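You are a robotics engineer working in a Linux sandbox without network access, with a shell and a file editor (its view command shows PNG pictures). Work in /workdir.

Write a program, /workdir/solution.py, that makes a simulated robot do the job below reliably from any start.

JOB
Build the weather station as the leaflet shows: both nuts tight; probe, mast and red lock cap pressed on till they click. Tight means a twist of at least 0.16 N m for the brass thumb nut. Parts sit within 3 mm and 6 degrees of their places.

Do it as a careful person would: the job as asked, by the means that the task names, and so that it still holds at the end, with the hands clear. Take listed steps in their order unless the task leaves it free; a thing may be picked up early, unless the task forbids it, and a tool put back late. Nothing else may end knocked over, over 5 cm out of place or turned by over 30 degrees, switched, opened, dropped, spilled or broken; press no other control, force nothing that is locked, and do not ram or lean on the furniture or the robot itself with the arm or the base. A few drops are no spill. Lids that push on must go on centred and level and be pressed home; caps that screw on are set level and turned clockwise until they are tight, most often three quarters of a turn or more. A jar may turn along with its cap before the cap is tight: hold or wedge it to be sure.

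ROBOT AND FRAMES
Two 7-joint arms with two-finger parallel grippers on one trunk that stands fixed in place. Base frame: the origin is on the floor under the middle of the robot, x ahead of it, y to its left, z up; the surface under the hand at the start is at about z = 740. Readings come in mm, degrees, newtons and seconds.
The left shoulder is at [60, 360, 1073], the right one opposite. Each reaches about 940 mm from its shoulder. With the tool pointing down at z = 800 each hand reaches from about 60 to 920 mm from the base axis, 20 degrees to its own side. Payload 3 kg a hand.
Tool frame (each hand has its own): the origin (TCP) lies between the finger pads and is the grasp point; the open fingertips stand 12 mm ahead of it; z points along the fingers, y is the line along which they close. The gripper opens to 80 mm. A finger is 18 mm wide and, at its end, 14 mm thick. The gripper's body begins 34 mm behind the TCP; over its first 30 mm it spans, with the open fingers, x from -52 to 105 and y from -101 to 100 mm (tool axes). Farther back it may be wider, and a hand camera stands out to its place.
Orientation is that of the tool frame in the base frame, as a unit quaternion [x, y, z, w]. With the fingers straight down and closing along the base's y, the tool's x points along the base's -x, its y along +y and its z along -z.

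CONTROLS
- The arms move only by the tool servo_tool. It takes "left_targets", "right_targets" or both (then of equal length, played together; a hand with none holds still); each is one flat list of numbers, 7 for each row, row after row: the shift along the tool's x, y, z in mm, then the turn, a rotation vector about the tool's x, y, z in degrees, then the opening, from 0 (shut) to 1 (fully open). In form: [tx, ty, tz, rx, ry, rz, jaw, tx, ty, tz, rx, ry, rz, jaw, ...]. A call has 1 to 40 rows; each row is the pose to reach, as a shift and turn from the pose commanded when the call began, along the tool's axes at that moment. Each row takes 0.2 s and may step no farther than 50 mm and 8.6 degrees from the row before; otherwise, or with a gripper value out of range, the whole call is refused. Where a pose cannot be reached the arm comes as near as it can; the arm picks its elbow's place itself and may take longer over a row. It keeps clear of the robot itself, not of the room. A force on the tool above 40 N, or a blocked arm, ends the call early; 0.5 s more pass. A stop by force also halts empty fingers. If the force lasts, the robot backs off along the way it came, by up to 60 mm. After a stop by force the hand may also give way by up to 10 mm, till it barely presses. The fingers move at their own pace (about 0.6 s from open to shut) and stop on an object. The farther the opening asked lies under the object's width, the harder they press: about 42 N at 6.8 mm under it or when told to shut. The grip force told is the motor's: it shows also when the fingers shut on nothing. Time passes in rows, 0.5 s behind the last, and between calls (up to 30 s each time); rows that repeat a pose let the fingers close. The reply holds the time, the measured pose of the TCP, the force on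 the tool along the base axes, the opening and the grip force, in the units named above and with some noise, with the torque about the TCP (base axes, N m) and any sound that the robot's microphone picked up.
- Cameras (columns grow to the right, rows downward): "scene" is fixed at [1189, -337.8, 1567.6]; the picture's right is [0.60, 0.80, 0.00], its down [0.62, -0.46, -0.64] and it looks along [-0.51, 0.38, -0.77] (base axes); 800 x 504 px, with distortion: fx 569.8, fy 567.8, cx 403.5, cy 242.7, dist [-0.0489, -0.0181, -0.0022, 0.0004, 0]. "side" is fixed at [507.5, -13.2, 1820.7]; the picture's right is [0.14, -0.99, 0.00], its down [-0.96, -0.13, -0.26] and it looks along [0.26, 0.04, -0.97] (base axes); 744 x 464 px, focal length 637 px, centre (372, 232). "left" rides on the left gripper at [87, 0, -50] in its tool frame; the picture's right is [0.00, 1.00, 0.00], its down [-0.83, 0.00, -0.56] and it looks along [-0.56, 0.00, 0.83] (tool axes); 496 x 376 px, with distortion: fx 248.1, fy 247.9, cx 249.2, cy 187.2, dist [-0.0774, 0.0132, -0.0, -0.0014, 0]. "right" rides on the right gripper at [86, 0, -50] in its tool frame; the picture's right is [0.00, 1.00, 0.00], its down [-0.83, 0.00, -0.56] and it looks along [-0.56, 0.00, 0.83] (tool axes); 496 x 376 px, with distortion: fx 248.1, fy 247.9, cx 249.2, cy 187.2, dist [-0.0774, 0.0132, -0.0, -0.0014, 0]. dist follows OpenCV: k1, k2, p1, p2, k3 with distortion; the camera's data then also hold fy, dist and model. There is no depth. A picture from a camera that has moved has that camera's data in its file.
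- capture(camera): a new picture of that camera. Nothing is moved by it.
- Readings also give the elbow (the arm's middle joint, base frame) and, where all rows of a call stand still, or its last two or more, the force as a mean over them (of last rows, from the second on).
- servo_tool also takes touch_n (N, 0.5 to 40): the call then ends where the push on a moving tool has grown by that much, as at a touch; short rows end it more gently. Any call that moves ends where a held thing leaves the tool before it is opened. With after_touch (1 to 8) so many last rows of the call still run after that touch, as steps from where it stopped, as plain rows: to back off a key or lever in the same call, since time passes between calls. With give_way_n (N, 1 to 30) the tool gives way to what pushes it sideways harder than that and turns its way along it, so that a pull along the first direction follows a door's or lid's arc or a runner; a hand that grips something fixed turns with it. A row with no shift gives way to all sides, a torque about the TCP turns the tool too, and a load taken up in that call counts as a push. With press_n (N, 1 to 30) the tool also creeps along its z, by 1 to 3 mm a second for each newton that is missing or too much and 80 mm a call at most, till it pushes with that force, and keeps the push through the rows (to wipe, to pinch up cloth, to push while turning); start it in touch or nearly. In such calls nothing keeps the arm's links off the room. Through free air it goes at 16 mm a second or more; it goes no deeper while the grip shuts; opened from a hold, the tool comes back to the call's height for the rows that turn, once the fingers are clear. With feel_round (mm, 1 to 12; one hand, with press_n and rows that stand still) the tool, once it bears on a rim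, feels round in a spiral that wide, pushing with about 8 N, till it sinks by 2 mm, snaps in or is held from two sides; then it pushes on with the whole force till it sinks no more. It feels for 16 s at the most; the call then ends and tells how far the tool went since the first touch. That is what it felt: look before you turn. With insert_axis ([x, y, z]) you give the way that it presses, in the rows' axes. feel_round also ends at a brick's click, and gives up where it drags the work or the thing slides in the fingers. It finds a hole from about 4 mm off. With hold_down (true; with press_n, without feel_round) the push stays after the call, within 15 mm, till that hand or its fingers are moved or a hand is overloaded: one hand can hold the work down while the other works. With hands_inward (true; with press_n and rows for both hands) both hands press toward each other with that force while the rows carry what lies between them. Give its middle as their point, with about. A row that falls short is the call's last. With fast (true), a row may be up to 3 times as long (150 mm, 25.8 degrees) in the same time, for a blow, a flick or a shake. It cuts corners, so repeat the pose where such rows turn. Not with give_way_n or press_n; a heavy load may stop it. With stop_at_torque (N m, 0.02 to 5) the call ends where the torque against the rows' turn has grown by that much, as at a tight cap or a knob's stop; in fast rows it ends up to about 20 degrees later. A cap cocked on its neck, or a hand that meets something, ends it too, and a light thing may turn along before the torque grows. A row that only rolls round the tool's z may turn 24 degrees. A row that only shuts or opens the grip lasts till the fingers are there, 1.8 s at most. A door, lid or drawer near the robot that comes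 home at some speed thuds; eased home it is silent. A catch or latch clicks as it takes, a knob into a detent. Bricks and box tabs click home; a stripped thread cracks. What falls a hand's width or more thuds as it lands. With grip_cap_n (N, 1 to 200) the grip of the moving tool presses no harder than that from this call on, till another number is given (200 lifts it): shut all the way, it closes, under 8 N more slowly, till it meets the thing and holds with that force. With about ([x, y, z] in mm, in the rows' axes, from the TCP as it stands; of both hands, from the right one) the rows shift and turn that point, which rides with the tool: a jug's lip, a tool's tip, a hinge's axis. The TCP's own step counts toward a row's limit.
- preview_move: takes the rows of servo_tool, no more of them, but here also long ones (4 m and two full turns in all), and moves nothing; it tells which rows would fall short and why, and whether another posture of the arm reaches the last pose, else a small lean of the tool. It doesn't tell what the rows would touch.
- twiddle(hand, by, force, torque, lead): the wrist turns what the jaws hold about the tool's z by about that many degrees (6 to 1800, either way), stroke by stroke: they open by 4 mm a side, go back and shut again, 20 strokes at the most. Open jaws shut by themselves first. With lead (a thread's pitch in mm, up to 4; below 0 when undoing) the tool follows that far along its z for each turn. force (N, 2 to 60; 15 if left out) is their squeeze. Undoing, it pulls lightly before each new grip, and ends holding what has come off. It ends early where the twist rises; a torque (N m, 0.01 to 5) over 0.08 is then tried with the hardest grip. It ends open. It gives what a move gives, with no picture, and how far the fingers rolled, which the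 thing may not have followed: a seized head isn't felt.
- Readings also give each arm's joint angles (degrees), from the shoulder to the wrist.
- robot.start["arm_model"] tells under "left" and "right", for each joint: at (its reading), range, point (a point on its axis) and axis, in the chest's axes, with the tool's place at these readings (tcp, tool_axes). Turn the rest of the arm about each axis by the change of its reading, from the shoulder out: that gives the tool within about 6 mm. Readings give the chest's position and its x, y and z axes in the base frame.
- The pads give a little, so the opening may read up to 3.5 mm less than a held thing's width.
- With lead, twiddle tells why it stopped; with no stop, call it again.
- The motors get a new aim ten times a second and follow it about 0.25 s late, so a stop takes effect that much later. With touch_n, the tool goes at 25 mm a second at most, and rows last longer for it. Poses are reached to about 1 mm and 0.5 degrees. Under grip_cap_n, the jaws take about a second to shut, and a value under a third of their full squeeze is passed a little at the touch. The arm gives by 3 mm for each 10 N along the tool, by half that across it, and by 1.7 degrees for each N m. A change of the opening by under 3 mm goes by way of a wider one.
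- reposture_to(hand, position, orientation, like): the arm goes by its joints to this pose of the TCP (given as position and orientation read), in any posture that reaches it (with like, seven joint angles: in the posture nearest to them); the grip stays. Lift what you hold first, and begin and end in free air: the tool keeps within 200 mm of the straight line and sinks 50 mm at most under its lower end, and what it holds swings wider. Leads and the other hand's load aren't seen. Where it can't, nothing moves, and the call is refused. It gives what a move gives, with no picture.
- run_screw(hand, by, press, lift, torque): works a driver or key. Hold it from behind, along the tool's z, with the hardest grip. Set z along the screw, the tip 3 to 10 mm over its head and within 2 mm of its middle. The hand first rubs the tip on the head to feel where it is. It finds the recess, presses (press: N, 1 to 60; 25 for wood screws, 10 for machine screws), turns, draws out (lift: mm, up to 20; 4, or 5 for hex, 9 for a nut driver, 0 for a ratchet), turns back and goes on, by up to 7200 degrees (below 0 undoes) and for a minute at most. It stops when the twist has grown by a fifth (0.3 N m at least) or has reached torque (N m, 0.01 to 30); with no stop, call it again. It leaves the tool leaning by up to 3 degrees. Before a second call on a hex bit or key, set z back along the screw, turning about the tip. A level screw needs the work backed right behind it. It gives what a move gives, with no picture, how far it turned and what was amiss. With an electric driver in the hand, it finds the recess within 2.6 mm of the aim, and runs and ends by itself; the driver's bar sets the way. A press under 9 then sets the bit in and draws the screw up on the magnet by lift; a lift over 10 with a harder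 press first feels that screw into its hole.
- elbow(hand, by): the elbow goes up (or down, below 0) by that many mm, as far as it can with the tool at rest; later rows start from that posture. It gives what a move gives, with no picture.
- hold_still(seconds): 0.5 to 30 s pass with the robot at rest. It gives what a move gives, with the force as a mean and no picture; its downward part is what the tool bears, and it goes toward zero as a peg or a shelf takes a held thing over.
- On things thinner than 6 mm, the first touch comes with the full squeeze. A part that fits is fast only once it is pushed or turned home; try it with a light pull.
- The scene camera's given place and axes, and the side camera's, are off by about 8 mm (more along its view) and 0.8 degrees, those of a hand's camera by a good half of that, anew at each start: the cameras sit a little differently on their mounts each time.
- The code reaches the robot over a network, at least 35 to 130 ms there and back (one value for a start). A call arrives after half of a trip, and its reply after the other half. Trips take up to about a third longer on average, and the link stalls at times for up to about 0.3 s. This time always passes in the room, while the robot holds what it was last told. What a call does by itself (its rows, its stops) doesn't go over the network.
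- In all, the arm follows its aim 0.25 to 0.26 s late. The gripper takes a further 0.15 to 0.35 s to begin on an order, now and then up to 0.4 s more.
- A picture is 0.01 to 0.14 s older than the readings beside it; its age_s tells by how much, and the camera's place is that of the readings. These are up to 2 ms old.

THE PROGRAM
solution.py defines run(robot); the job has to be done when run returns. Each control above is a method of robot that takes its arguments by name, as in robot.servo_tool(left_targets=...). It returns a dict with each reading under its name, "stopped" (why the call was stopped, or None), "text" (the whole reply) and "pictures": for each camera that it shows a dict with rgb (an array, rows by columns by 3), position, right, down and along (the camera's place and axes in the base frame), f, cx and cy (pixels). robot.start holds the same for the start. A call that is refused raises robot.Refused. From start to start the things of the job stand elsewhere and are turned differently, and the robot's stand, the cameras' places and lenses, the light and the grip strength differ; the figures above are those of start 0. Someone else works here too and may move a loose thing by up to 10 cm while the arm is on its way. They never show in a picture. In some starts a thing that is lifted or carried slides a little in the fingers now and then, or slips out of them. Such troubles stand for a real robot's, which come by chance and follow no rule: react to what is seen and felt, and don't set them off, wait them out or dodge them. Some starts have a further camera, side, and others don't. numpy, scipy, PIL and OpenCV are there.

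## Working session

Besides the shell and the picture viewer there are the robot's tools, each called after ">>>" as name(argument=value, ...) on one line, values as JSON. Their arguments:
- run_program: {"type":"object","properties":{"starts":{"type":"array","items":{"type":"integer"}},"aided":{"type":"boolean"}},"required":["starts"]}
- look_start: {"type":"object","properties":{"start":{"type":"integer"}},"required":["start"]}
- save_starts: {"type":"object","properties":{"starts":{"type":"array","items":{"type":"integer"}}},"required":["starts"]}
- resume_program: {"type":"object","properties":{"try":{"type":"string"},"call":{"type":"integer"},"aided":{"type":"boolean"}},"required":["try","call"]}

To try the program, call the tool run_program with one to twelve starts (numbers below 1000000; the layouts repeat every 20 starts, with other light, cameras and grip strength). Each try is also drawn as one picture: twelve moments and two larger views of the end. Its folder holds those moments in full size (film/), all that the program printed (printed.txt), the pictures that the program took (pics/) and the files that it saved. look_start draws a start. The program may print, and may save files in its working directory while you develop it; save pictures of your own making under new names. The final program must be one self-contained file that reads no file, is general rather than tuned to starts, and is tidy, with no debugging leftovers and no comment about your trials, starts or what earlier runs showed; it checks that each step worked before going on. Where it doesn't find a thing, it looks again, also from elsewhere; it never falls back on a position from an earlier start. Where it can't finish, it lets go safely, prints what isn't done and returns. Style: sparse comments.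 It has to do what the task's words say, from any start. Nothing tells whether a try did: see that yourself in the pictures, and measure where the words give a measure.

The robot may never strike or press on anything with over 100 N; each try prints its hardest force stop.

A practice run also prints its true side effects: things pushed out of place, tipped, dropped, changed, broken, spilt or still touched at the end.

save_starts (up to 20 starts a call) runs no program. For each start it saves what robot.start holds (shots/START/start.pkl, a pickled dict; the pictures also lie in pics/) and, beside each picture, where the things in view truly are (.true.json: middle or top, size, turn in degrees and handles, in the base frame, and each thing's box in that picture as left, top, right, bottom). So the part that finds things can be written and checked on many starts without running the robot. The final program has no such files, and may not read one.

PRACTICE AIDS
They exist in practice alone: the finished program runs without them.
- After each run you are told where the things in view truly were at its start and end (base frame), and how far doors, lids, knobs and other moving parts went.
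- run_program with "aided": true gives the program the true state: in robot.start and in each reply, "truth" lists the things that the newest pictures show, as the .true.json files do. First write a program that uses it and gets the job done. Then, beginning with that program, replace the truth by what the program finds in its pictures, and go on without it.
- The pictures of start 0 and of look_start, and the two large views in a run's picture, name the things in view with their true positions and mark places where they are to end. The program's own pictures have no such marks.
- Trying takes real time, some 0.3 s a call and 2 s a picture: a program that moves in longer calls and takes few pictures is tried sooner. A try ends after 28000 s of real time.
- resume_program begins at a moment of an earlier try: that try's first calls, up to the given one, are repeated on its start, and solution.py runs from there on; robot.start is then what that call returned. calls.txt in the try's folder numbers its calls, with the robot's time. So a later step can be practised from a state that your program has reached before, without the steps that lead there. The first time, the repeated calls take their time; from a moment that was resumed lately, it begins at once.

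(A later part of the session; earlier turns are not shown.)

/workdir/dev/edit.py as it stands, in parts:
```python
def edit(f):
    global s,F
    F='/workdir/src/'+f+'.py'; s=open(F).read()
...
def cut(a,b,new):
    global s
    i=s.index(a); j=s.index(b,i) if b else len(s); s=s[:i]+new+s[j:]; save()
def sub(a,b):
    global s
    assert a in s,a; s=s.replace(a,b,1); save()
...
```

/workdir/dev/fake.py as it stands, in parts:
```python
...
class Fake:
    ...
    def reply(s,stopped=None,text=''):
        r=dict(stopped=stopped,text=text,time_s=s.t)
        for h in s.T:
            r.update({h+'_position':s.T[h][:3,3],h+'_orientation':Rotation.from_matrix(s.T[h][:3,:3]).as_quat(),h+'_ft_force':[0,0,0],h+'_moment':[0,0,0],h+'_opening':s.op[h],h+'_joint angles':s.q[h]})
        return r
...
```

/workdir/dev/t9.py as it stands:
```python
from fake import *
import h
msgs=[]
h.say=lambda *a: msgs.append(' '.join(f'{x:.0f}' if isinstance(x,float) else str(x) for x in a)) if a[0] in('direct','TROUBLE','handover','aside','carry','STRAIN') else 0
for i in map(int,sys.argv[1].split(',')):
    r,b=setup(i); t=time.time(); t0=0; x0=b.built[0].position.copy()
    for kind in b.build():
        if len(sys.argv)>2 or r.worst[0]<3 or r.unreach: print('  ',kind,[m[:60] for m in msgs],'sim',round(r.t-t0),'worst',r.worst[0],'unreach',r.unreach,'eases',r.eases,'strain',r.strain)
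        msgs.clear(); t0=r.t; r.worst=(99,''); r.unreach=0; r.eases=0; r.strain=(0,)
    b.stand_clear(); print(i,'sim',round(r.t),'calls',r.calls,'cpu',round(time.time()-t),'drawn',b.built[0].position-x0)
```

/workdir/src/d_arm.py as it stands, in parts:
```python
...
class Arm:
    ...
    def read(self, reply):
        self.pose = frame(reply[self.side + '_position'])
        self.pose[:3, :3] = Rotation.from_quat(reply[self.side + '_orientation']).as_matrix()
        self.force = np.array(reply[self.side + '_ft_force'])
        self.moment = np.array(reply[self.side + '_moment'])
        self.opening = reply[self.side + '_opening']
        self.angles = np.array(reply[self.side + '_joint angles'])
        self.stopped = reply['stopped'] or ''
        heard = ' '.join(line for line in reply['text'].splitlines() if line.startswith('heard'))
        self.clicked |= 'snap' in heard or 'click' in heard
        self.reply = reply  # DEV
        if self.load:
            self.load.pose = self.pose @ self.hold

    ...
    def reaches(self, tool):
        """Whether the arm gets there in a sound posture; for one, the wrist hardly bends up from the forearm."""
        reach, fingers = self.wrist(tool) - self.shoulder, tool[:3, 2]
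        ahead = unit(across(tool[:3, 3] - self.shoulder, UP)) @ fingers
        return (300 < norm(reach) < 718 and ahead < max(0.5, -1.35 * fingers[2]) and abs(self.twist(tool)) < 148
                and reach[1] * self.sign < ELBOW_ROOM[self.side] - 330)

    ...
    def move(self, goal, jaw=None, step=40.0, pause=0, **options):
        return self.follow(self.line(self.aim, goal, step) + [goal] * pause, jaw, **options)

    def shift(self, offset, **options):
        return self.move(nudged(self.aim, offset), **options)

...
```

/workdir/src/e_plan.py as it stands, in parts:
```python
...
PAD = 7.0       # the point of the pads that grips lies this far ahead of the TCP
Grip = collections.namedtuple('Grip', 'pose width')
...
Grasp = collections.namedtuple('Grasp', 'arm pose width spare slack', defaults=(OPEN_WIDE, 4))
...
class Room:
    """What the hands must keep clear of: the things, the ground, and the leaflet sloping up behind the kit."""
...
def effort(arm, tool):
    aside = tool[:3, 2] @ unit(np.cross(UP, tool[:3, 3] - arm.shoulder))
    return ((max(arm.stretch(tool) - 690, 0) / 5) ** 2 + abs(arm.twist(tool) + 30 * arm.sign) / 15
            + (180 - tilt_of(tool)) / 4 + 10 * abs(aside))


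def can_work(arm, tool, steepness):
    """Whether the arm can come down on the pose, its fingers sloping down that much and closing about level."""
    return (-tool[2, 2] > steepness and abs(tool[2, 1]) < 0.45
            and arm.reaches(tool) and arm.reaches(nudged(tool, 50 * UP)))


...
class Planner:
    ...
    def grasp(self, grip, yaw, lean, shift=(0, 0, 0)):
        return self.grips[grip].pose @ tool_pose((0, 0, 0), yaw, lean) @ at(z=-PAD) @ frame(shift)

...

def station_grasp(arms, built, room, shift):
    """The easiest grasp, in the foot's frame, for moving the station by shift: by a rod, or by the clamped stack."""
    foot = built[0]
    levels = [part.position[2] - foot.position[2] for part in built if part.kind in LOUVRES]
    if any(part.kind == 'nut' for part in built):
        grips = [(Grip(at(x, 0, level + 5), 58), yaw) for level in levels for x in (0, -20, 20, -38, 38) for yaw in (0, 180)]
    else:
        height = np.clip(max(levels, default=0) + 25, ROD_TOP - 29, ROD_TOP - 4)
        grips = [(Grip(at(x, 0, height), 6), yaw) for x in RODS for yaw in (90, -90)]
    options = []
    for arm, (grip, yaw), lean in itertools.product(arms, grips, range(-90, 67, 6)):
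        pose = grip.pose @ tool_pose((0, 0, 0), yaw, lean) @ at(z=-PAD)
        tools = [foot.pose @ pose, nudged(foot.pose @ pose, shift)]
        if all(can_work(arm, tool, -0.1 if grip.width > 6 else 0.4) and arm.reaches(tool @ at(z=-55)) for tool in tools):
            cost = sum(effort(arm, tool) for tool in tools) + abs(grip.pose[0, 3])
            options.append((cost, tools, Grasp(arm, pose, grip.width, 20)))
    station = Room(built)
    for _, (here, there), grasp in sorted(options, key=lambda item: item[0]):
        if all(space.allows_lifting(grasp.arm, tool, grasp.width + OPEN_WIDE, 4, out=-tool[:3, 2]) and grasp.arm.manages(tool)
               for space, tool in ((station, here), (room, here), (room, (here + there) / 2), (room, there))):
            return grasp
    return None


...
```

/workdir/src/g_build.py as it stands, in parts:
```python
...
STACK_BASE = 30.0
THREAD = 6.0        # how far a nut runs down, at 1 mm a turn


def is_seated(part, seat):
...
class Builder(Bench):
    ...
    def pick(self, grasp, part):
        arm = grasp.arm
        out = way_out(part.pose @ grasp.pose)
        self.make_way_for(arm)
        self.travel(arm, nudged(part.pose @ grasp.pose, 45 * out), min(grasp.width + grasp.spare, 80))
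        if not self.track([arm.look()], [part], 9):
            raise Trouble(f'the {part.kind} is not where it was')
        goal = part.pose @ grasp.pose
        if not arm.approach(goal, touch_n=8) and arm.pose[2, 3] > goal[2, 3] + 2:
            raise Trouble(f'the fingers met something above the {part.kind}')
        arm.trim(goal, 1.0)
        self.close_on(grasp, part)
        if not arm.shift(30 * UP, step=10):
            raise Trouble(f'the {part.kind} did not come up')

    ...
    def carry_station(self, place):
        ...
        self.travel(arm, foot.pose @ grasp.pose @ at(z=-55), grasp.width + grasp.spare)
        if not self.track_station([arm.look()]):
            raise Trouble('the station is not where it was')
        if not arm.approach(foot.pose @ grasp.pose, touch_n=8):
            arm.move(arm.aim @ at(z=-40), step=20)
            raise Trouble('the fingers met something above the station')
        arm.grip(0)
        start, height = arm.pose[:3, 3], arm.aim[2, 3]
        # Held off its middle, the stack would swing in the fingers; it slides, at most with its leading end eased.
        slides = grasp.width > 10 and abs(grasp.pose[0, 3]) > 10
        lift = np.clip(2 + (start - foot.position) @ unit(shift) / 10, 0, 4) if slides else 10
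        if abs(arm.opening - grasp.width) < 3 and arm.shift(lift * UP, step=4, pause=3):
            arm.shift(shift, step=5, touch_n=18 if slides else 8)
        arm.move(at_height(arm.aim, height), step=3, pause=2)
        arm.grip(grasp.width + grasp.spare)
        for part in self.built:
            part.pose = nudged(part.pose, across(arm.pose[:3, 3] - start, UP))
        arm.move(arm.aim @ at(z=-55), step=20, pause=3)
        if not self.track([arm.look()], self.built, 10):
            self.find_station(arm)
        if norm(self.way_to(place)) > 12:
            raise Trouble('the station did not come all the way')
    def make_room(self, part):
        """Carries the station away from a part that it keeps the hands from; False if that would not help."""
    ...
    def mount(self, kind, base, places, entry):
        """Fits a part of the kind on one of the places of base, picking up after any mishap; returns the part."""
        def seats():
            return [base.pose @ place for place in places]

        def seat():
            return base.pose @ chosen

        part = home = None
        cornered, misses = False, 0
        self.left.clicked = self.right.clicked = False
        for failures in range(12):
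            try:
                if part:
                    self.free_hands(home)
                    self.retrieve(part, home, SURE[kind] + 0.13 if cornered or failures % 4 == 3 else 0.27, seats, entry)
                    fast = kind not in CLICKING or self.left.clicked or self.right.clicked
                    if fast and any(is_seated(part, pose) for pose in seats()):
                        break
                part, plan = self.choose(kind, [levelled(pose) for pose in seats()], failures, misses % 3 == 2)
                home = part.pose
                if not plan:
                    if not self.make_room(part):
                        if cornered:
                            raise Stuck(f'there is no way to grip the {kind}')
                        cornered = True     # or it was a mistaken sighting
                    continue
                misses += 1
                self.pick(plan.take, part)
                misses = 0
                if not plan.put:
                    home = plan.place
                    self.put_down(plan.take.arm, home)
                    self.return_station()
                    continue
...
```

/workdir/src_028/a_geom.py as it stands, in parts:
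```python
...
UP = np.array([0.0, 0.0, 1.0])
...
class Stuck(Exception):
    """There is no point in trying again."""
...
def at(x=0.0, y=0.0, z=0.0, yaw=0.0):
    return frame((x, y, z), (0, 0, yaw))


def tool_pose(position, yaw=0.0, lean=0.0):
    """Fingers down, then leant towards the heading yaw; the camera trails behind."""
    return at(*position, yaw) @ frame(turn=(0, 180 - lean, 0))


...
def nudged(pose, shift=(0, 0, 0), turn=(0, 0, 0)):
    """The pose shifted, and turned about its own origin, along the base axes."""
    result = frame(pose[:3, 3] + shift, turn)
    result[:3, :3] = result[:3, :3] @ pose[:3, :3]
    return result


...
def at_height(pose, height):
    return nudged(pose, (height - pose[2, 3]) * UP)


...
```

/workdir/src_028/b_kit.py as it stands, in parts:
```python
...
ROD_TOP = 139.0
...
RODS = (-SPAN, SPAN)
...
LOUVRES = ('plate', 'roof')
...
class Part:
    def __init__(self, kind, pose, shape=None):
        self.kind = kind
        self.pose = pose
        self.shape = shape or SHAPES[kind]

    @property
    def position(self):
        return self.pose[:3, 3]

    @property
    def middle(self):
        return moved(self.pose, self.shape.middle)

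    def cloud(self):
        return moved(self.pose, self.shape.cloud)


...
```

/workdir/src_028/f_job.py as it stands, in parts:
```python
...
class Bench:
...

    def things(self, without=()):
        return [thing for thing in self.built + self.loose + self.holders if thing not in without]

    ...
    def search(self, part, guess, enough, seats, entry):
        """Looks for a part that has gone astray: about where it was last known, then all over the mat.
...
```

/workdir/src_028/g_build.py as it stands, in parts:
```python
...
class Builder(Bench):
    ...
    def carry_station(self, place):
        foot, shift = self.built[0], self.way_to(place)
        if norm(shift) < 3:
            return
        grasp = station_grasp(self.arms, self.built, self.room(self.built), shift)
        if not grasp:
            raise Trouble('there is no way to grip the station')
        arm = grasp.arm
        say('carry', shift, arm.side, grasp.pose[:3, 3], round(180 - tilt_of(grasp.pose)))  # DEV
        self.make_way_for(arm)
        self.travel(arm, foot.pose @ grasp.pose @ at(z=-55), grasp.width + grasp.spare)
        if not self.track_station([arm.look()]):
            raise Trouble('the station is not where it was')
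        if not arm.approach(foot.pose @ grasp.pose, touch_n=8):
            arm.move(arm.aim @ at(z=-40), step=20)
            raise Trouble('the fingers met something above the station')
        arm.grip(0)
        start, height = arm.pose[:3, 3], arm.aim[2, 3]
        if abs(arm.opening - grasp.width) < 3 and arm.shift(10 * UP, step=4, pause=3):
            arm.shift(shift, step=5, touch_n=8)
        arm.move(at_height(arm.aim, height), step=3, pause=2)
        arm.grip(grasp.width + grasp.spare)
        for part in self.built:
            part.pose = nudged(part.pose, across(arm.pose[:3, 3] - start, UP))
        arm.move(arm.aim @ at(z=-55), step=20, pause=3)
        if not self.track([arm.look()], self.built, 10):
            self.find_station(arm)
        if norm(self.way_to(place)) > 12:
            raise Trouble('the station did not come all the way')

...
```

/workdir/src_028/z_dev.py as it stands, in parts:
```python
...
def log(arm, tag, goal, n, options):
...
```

```bash
cd /workdir && sed -n '700,731p' runs/029_start58/log.txt | sed 's/ head pan.*//' | cut -c1-260; echo ----; sed -n '645,680p' runs/029_start60/log.txt | sed 's/ head pan.*//' | cut -c1-260
```

```text
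  807.4 l 6 touch=4 [819.9 156.9 953.3] e[0.5 -1.1 13.7] r0.5 F[0.4 0.0 -0.2] Mz-0.02 op50.6 el369 q-10,42,27,93,-46,16,-150
height 12.50 off [ 1.16 -1.42] False
height 12.50 off [ 1.16 -1.42] False
height 12.50 off [ 1.16 -1.42] False
  809.1 l 6 touch=7 [819.1 157.7 940.9] e[-0.3 -0.3 1.1] r0.5 F[-3.9 1.4 3.7] Mz-0.02 op50.6 el370 q-10,43,26,93,-47,15,-149
height 0.10 off [ 0.4  -0.59] False
height 0.10 off [ 0.4  -0.59] False
height 0.10 off [ 0.4  -0.59] False
  810.3 l 3  [819.1 157.7 940.9] e[-0.3 -0.3 1.1] r0.5 F[-3.8 2.0 3.5] Mz-0.02 op50.6 el370 q-10,43,26,93,-47,15,-149
  811.4 l 3  [818.3 157.9 940.7] e[0.4 -0.9 0.9] r0.5 F[0.6 -0.3 2.4] Mz-0.01 op50.6 el368 q-10,43,26,93,-47,15,-149
  813.1 l 3  [818.4 157.8 939.8] e[0.5 -1.0 -0.0] r0.5 F[-0.3 -0.1 -0.3] Mz0.02 op66.6 el370 q-10,43,26,93,-47,15,-149
  815.0 l 7  [819.0 157.9 989.0] e[1.1 -0.9 -0.8] r0.5 F[0.2 0.6 -0.8] Mz0.02 op66.6 el376 q-13,39,31,93,-43,19,-153
  pic 58 left drift 1.34
track foot 13 [(0.51), (0.51)] [-0.73 -0.03  0.  ] -0.35
track hub 1 [(0.69), (0.68)] [-0.17 -0.23  0.  ] 0.00
rotor 0.69 [821.82 157.06 924.68] [-0.45 -0.02 57.3 ] 120.70
placed hub 0.69 [-0.07 -0.18  0.28] 1.30 0.60
DONE hub

=== plan cup [ 826.25 -260.33  767.63] 2
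direct left lean 12 lift 0.00 yaw 0 0 release 0 cost 46.27
aside right 58.04 [674.83  23.6  762.11]
  820.9 l 20  [674.1 270.0 1018.8] e[-0.4 -2.8 -1.2] r0.8 F[0.4 -0.8 -0.1] Mz0.04 op66.6 el362 q-16,10,24,118,-4,39,-61
  823.8 l 12  [588.6 338.3 1019.3] e[-1.4 -1.7 -0.7] r0.4 F[0.3 0.5 -0.1] Mz0.00 op66.6 el358 q-16,0,18,126,0,53,3
  827.6 r 15  [822.5 -295.0 828.1] e[0.2 -1.9 0.1] r0.2 F[-0.2 0.2 0.1] Mz0.03 op74.1 el-348 q1,57,6,66,-6,57,-12
  pic 59 right drift 0.54
track cup 1 [(0.38), (0.37)] [0.63 0.47 0.  ] -0.04
  830.2 r 3 touch=8 [822.3 -293.0 782.8] e[-0.5 -1.1 -0.2] r0.2 F[0.2 1.0 -0.3] Mz-0.02 op74.1 el-345 q1,62,6,64,-6,54,-12
  836.2 r 3  [820.2 -302.7 783.3] e[-2.6 -10.8 0.3] r0.8 F[-11.6 -16.6 5.7] Mz0.56 op35.3 el-347 q1,62,6,65,-6,54,-13
TROUBLE the cup is not between the fingers
  838.6 r 3  [818.2 -304.2 783.6] e[-4.6 -12.3 0.6] r1.6 F[-0.5 -0.9 0.7] Mz-0.05 op43.0 el-350 q1,61,6,65,-7,54,-14
  839.9 r 3  [822.5 -295.1 882.9] e[3.9 8.0 -0.2] r1.1 F[-0.6 0.5 1.0] Mz0.00 op43.0 el-345 q1,52,6,66,-6,62,-13
----
height -0.70 off [-0.69 -0.39] False
height -0.70 off [-0.69 -0.39] False
height -0.70 off [-0.69 -0.39] False
  756.0 l 3  [822.5 149.9 938.6] e[-1.3 -0.2 -0.8] r0.3 F[0.1 0.0 -0.2] Mz-0.03 op67.0 el231 q22,63,3,42,-39,82,-75
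  758.0 l 7  [821.0 150.6 989.0] e[-0.5 -0.2 -0.4] r0.3 F[0.2 -0.1 0.0] Mz0.00 op67.0 el234 q23,61,3,39,-38,86,-78
  pic 56 left drift 0.90
track foot 13 [(0.66), (0.66)] [-0.76 -0.02  0.  ] -0.90
track hub 1 [(0.66), (0.68)] [-0.08  0.01  0.  ] 0.00
rotor 0.69 [823.57 154.05 924.29] [-0.16 -0.02 57.3 ] 240.80
placed hub 0.70 [0.01 0.   0.29] 0.70 0.80
DONE hub

=== plan cup [ 847.02 -261.14  766.92] 2
direct left lean 30 lift 2.95 yaw 0 0 release 0 cost 71.88
aside right 31.49 [ 730.46 -132.47  761.4 ]
  764.1 l 21  [588.4 338.2 1019.4] e[-1.6 -1.8 -0.6] r0.4 F[0.1 0.2 -0.4] Mz0.00 op67.0 el357 q5,0,-3,126,0,53,3
  765.5 r 0 like=[  1.   0.   1. 126.  -0.  54.   2.] [588.9 -340.5 1019.2] e[-0.4 -0.0 -0.6] r0.4 F[0.0 0.6 0.9] Mz0.00 op32.8 el-358 q-14,0,16,126,-0,53,2
  766.9 r 4  [761.8 -319.1 1021.4] e[0.9 -1.8 1.6] r0.2 F[0.2 0.4 1.3] Mz-0.01 op47.8 el-381 q-12,28,18,89,-5,59,-21
  768.1 r 0 like=[  1.  27.   2.  90.   3.  59. -25.] [761.1 -317.7 1019.8] e[0.2 -0.4 0.0] r0.2 F[-0.3 0.1 0.3] Mz-0.01 op47.8 el-354 q0,27,3,90,3,58,-25
  771.0 r 11  [846.4 -305.4 824.1] e[-0.3 0.4 -0.1] r0.2 F[0.4 -0.5 -0.6] Mz-0.03 op47.8 el-353 q-0,58,5,66,1,48,-39
  pic 57 right drift 0.81
track cup 1 [(0.39), (0.39)] [-0.35  0.99 -0.  ] -0.05
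  773.7 r 3 touch=8 [846.3 -304.3 778.2] e[-0.2 0.7 -1.1] r0.3 F[0.7 -0.9 -0.6] Mz0.00 op47.8 el-352 q-0,64,5,64,1,45,-39
  774.7 r 2  [847.0 -304.7 779.3] e[0.5 0.7 -0.8] r0.3 F[-0.1 -0.4 0.4] Mz0.01 op47.8 el-352 q-0,64,5,64,1,46,-39
  776.3 r 3  [845.9 -305.3 779.2] e[-0.6 0.1 -0.9] r0.2 F[-4.0 0.1 0.9] Mz0.16 op29.8 el-354 q-0,64,5,64,1,46,-39
hold [-27.41  33.98  16.75] planned [-26.65  33.98  16.66]
  777.6 r 4  [843.3 -302.9 804.5] e[-3.2 2.5 -5.6] r1.2 F[0.1 3.8 -16.2] Mz0.32 op28.3 el-351 q0,60,5,66,1,47,-38
  780.8 r 10  [732.5 -184.7 805.5] e[2.9 -7.1 6.8] r0.6 F[-0.8 -9.8 -6.5] Mz0.01 op27.1 el-306 q9,43,5,99,-0,30,-27
  pic 58 right drift 0.98
check_hold [(0.21), (0.18), (0.13)] [0.42 0.36 0.75] [ 0. -0.  0.]
  782.2 r 3  [734.5 -184.7 805.8] e[4.7 -7.5 16.8] r1.2 F[-5.1 -23.5 20.4] Mz0.14 op27.1 el-309 q9,43,6,99,0,29,-27
  783.2 r 8 touch=3 [734.0 -185.1 806.1] e[4.0 -7.4 32.6] r0.8 F[-3.1 0.5 -5.0] Mz0.23 op26.8 el-311 q8,43,6,99,0,29,-28 #2: TOUCH
  787.0 r 5 press=8 feel_=3 [737.2 -185.5 828.1] e[2.7 -0.8 22.3] r1.1 F[1.3 0.8 -0.6] Mz0.00 op16.0 el-310 q9,41,6,99,0,31,-26 went: [3.0, -0.4, 21.8] #5: the force on the tool passed its limit at 40 N (the readings are from after the stop)
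TROUBLE the cup slipped out of the fingers
  789.0 r 3  [736.8 -185.8 828.2] e[-0.4 -0.3 0.1] r0.0 F[0.4 -0.8 0.0] Mz0.01 op24.2 el-310 q9,41,6,99,0,31,-26
  793.2 r 14  [743.1 -189.9 879.0] e[-0.2 -1.1 -4.5] r0.4 F[0.8 0.8 0.2] Mz-0.01 op79.9 el-311 q8,41,10,87,-18,55,-70
```

```bash
cd /workdir && for d in runs/02[5-9]*; do t=$(grep -E "^ +[0-9]+\.[0-9] [lr] " $d/log.txt | tail -1 | awk '{print $1}'); p=$(grep -c "  pic " $d/log.txt); tr=$(grep -c "^TROUBLE" $d/log.txt); echo $d t=$t pics=$p trouble=$tr $(stat -c %y $d/log.txt | cut -c12-19) $(tail -1 $d/printed.txt | cut -c1-60); done; head -c 1500 runs/028_start52/calls.txt; nproc
```

```text
runs/025_start0 t=287.1 pics=20 trouble=2 03:35:06 Not done: 1 x roof, 5 x plate, 1 x hub, 3 x cup, 1 x cap, 1
runs/025_start11 t=2121.3 pics=165 trouble=6 04:17:26 The weather station is built.
runs/025_start3 t=1185.9 pics=74 trouble=5 03:57:57 Not done: 1 x hub, 3 x cup, 1 x cap, 1 x bearing
runs/025_start4 t=2683.3 pics=191 trouble=15 04:32:45 The weather station is built.
runs/025_start6 t=4223.1 pics=312 trouble=6 05:08:06 The weather station is built.
runs/025_start7 t=6772.4 pics=473 trouble=14 06:06:58 The weather station is built.
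runs/025_start8 t=1745.0 pics=129 trouble=9 04:09:59 Not done: 1 x hub, 3 x cup, 1 x cap, 1 x bearing
runs/025_start9 t=6445.9 pics=451 trouble=29 05:54:54 The weather station is built.
runs/026_start42 t=927.8 pics=64 trouble=0 07:28:52 The weather station is built.
runs/026_start43 t=903.1 pics=64 trouble=0 07:27:28 The weather station is built.
runs/026_start44 t=1454.9 pics=109 trouble=2 07:38:17 The weather station is built.
runs/026_start45 t=1285.4 pics=77 trouble=1 07:38:58 The weather station is built.
runs/026_start48 t=876.3 pics=64 trouble=0 07:26:37 The weather station is built.
runs/026_start50 t=1210.6 pics=85 trouble=3 07:35:34 The weather station is built.
runs/027_start0 t=1815.0 pics=134 trouble=10 08:42:48 The weather station is built.
runs/027_start11 t=1475.8 pics=114 trouble=4 08:33:17 The weather station is built.
runs/027_start6 t=2976.7 pics=283 trouble=16 09:04:54 Not done: 1 x hub, 3 x cup, 1 x cap, 1 x bearing
runs/027_start7 t=1503.2 pics=111 trouble=4 08:36:45 The weather station is built.
runs/027_start9 t=4377.2 pics=332 trouble=12 09:35:15 harness: time cap
runs/028_start51 t=2828.1 pics=282 trouble=11 13:31:29 Not done: 1 x cup, 1 x cap
runs/028_start52 t=905.5 pics=64 trouble=0 12:46:21 The weather station is built.
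runs/028_start53 t=779.9 pics=64 trouble=0 12:41:07 The weather station is built.
runs/028_start54 t=929.9 pics=64 trouble=0 12:45:49 The weather station is built.
runs/028_start55 t=997.5 pics=85 trouble=3 12:46:30 The weather station is built.
runs/028_start56 t=802.7 pics=64 trouble=0 12:42:34 The weather station is built.
runs/028_start57 t=977.8 pics=78 trouble=2 12:46:53 The weather station is built.
runs/028_start58 t=1006.4 pics=70 trouble=1 12:49:39 The weather station is built.
runs/028_start59 t=873.5 pics=70 trouble=1 12:46:03 The weather station is built.
runs/028_start60 t=849.0 pics=64 trouble=0 12:45:23 The weather station is built.
runs/029_start51 t=1204.3 pics=88 trouble=2 14:26:58 The weather station is built.
runs/029_start54 t=2071.9 pics=178 trouble=14 14:41:17 Not done: 3 x cup, 1 x cap
runs/029_start58 t=3607.1 pics=347 trouble=12 15:30:07 Not done: 3 x cup, 1 x cap
runs/029_start60 t=2040.8 pics=213 trouble=2 14:39:57 Not done: 3 x cup, 1 x cap
1 2.4 s servo_tool
2 5.0 s servo_tool
3 5.0 s capture
4 8.4 s servo_tool
5 8.5 s capture
6 13.0 s servo_tool
7 13.1 s capture
8 16.4 s servo_tool
9 16.4 s capture
10 19.7 s servo_tool
11 19.7 s capture
12 26.1 s servo_tool
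13 29.3 s servo_tool
14 29.4 s capture
15 33.0 s servo_tool
16 33.1 s capture
17 37.1 s servo_tool
18 37.2 s capture
19 40.9 s servo_tool
20 40.9 s capture
21 44.2 s servo_tool
22 44.2 s capture
23 52.4 s servo_tool
24 55.9 s servo_tool
25 55.9 s capture
26 59.0 s servo_tool
27 60.6 s servo_tool
28 62.3 s servo_tool
29 64.3 s servo_tool
30 66.0 s servo_tool
31 67.6 s servo_tool
32 69.4 s servo_tool
33 69.5 s capture
34 84.1 s servo_tool
35 88.1 s servo_tool
36 88.2 s capture
37 90.7 s servo_tool
38 91.7 s servo_tool
39 93.3 s servo_tool
40 94.6 s servo_tool
41 99.1 s servo_tool
42 99.1 s capture
43 100.4 s servo_tool
44 101.3 s servo_tool
45 102.6 s servo_tool
46 106.4 s servo_tool
47 108.1 s servo_tool
48 109.7 s servo_tool
49 109.8 s capture
50 114.2 s servo_tool
51 119.2 s servo_tool
52 119.3 s capture
53 121.9 s servo_tool
54 122.9 s servo_tool
55 123.8 s servo_tool
56 124.8 s servo_tool
57 127.3 s servo_tool
58 128.6 s servo_tool
59 132.5 s servo_tool
60 132.5 s capture
61 133.8 s servo_tool
62 134.8 s servo_tool
63 135.8 s servo_tool
64 136.7 s servo_tool
65 138.2 s servo_tool
66 158.6 s servo_tool
67 160.6 s servo_tool
68 162.2 s servo_tool
69 162.3 s capture
70 166.1 s servo_tool
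71 166.2 s capture
72 168.8 s servo_tool
73 169.7 s servo_tool
74 171.2
```

```bash
cd /workdir && for s in 51 52 53 58 60; do ls -la --time-style=full-iso runs/028_start$s | awk '{print $7, $9}' | sort | sed -n '2,3p;$p' | tr '\n' ' '; echo; done; cat build.py; cat src/z_dev.py | head -70; cat dev/edit.py
```

```text
00:00:00.000000000 calls.txt 00:00:00.000000000 film.png 13:39:38.151520532 .. 
00:00:00.000000000 calls.txt 00:00:00.000000000 film.png 13:39:38.151520532 .. 
00:00:00.000000000 calls.txt 00:00:00.000000000 film.png 13:39:38.151520532 .. 
00:00:00.000000000 calls.txt 00:00:00.000000000 film.png 13:39:38.151520532 .. 
00:00:00.000000000 calls.txt 00:00:00.000000000 film.png 13:39:38.151520532 .. 
import glob,sys,re
final=len(sys.argv)>1 and sys.argv[1]=='final'
s=''
for f in sorted(glob.glob('/workdir/src/*.py')):
    if final and 'z_dev' in f: continue
    s+=open(f).read()
if final: s=''.join(l for l in s.splitlines(True) if not l.rstrip().endswith('# DEV')).rstrip()+'\n'
compile(s,'solution.py','exec')
open('/workdir/solution.py','w').write(s); print(len(s.splitlines()),'lines')


# DEVBLOCK
np.set_printoptions(precision=2, suppress=True, linewidth=250)
LOG = []
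def out(*a):
    if not BUILDER or not hasattr(BUILDER[0].left.robot, 'capture'): return print(*a)
    if not LOG: LOG.append(open('log.txt', 'w'))
    print(*a, file=LOG[0], flush=True)
def say(*a): out(*[(f'{x:.2f}' if isinstance(x, float) else str(x)).replace('np.float64', '').replace('array', '') for x in a])
def log(arm, tag, goal, n, options):
    r = arm.reply
    extra = [l for l in r['text'].split('\n') if not l.startswith(('left_', 'right_', 'chest', 'time_s', 'left joints', 'right joints'))]
    extra = [e.split(';')[0].replace('the force on the tool changed by as much as was asked', 'TOUCH').replace('stopped in row ', '#').replace('it sank and bears again, or is held from two sides', 'SANK').replace('the %s tool went since the first touch' % arm.side, 'went').replace(' (%s hand)' % arm.side, '') if tag != 'twiddle' else e for e in extra]
    extra = [e for e in extra if not e.startswith("stops so far")]
    extra = [e for e in extra if not e.startswith(('held still', 'the force is'))]
    o = ' '.join(f'{k[:5]}={v}' for k, v in options.items() if k != 'insert_axis')
    f1 = lambda v: '[' + ' '.join(f'{x:.1f}' for x in v) + ']'
    out(f"  {r['time_s']:.1f} {arm.side[0]} {n} {o} {f1(arm.pose[:3, 3])} e{f1(arm.pose[:3, 3] - goal[:3, 3])} r{norm(turn_of(inv(goal) @ arm.pose)):.1f} F{f1(arm.force)} Mz{arm.moment[2]:.2f} op{arm.opening} el{r[arm.side + '_elbow'][1]:.0f}", 'q' + ','.join(f'{x:.0f}' for x in r.get(arm.side + '_joint angles', [])), *extra)
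KEPT = []
def keep(arm, view, drift, reply):
    KEPT.append(1)
    say('  pic', len(KEPT), arm.side, 'drift', drift)
    if BUILDER:
        import pickle
        b = BUILDER[0]
        pickle.dump(dict(truth=reply.get('truth'), side=arm.side, fix=arm.camera.fix, mount=arm.camera.mount, grey=arm.camera.grey, opening=arm.opening, mat=b.mat, board=b.board, back=b.back, given=view.given, built=[(p.kind, p.pose) for p in b.built], loose=[(p.kind, p.pose) for p in b.loose], holders=[([k for k in HOLDERS if HOLDERS[k] is p.shape][0], p.pose) for p in b.holders if p.kind == 'holder'], load=arm.load and (arm.load.kind, arm.hold)), open(f'state{len(KEPT):03d}.pkl', 'wb'))
BUILDER = []
_init = Builder.__init__
def _init2(self, robot):
    _init(self, robot); BUILDER.append(self)
Builder.__init__ = _init2
def edit(f):
    global s,F
    F='/workdir/src/'+f+'.py'; s=open(F).read()
def save(): open(F,'w').write(s)
def cut(a,b,new):
    global s
    i=s.index(a); j=s.index(b,i) if b else len(s); s=s[:i]+new+s[j:]; save()
def sub(a,b):
    global s
    assert a in s,a; s=s.replace(a,b,1); save()
def add(t):
    global s
    s+=t; save()
```

```bash
cd /workdir && cp -r src src_029 && cat > /tmp/e1.py <<'EOF'
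exec(open('/workdir/dev/edit.py').read())
edit('e_plan')
cut('def station_grasp(', '    station = Room(built)', '''def station_grasp(arms, built, room, shift):
    """The easiest grasp, in the foot's frame, for carrying the station by shift: by a bare rod, or by the clamped stack."""
    foot, grips = built[0], []
    levels = [part.position[2] - foot.position[2] for part in built if part.kind in LOUVRES]
    if not levels:
        grips = [(Grip(at(x, 0, ROD_TOP - 29), 6), yaw) for x in RODS for yaw in (90, -90)]
    elif any(part.kind == 'nut' for part in built):
        grips = [(Grip(at(x, 0, level + 5), 58), yaw) for level in levels for x in (0, -10, 10, -20, 20) for yaw in (0, 180)]
    options = []
    for arm, (grip, yaw), lean in itertools.product(arms, grips, range(-66, 67, 6)):
        pose = grip.pose @ tool_pose((0, 0, 0), yaw, lean) @ at(z=-PAD)
        tools = [foot.pose @ pose, nudged(foot.pose @ pose, shift)]
        if all(can_work(arm, tool, 0.4) and arm.reaches(tool @ at(z=-55)) for tool in tools):
            x, _, z = grip.pose[:3, 3]
            trips = yaw % 180 == 0 and x * shift @ foot.pose[:3, 0] < 0     # the end that hangs low would go first
            cost = sum(effort(arm, tool) for tool in tools) + 3 * abs(x) - z / 4 + 100 * trips
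            options.append((cost, tools, Grasp(arm, pose, grip.width, 20)))
''')
edit('g_build')
cut('        # Held off its middle', '        arm.move(at_height(arm.aim, height)', '''        if abs(arm.opening - grasp.width) < 3 and arm.shift(10 * UP, step=4, pause=3):
            arm.shift(shift, step=5, touch_n=8)
''')
sub('''                    if not self.make_room(part):
                        if cornered:
                            raise Stuck(f'there is no way to grip the {kind}')
                        cornered = True     # or it was a mistaken sighting
''', '''                    if cornered and not self.make_room(part):
                        raise Stuck(f'there is no way to grip the {kind}')
                    cornered = True     # or it was a mistaken sighting
''')
sub("        if not arm.shift(30 * UP, step=10):\n", "        if not arm.shift(30 * UP, step=10) or norm(arm.force) > 10:\n")
sub("        cornered, misses = False, 0\n", "        cornered, misses, began = False, 0, self.clock\n")
sub("        for failures in range(12):\n", "        for failures in itertools.takewhile(lambda _: self.clock < began + PATIENCE, range(12)):\n")
sub("THREAD = 6.0        # how far a nut runs down, at 1 mm a turn\n", "THREAD = 6.0        # how far a nut runs down, at 1 mm a turn\nPATIENCE = 1200.0   # seconds spent on one part before giving up\n")
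edit('f_job')
sub('''    def things(self, without=()):''', '''    @property
    def clock(self):
        return max(arm.time for arm in self.arms)

    def things(self, without=()):''')
edit('d_arm')
sub("        self.stopped = reply['stopped'] or ''\n", "        self.time = reply['time_s']\n        self.stopped = reply['stopped'] or ''\n")
EOF
python3 /tmp/e1.py && python3 build.py && cd dev && grep -n "time_s" *.py | head; timeout 300 python3 t9.py 0 2>&1 | tail -5 | cut -c1-200
cd /workdir; python3 - <<'EOF'
import re,glob
mx=[]
for f in glob.glob('runs/02[6-9]*/log.txt'):
    L=open(f).read().splitlines()
    for i,l in enumerate(L[:-1]):
        if l.startswith('hold ['):
            m=re.search(r' [lr] 4 .*F\[(.*?)\]',L[i+1])
            if m:
                v=[float(x) for x in m.group(1).split()]; mx.append((round(sum(x*x for x in v)**.5,1),f[5:16],i))
print(len(mx),sorted(mx)[-8:])
EOF
```

```text
2321 lines
base0.py:18:        extra=[l for l in r['text'].split('\n') if not any(l.startswith(a) for a in ('left_','right_','chest','time_s','left joints','right joints'))]
base0.py:19:        print(f"{r['time_s']:.1f}",n[0],tag,s.m,'err',s.m-s.p,Rot.from_matrix(s.Rm@s.R.T).as_rotvec(degrees=True),'F',s.f,'M',s.t,'op',r[n+'_opening'],r[n+'_grip_force'],'q4',r[n+'_joint angles'][3],[e[:60].replace('stopped in row ','#') if 'stopped in row' in e else e for e in extra] or '')
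exp1.py:19:        print(s.name,'to',np.round(p,1),'err',np.round(m-s.p,2),np.round(Rot.from_matrix(Rm@R.T).as_rotvec(degrees=True),2),r['stopped'],list(r['pictures']),r[s.name+'_joint angles'],r['time_s'])
fake.py:10:        r=dict(stopped=stopped,text=text,time_s=s.t)
x_slip.py:47:    if max(a.reply['time_s'] for a in self.arms) > 4200: raise SystemError('harness: time cap')
0 sim 566 calls 311 cpu 19 drawn [-32.  -0.   0.]
431 [(1.7, '028_start54', 148), (1.7, '028_start56', 218), (1.8, '026_start50', 561), (2.0, '029_start54', 1751), (2.1, '026_start48', 165), (3.9, '028_start51', 894), (16.6, '029_start60', 669), (17.4, '029_start58', 860)]
```

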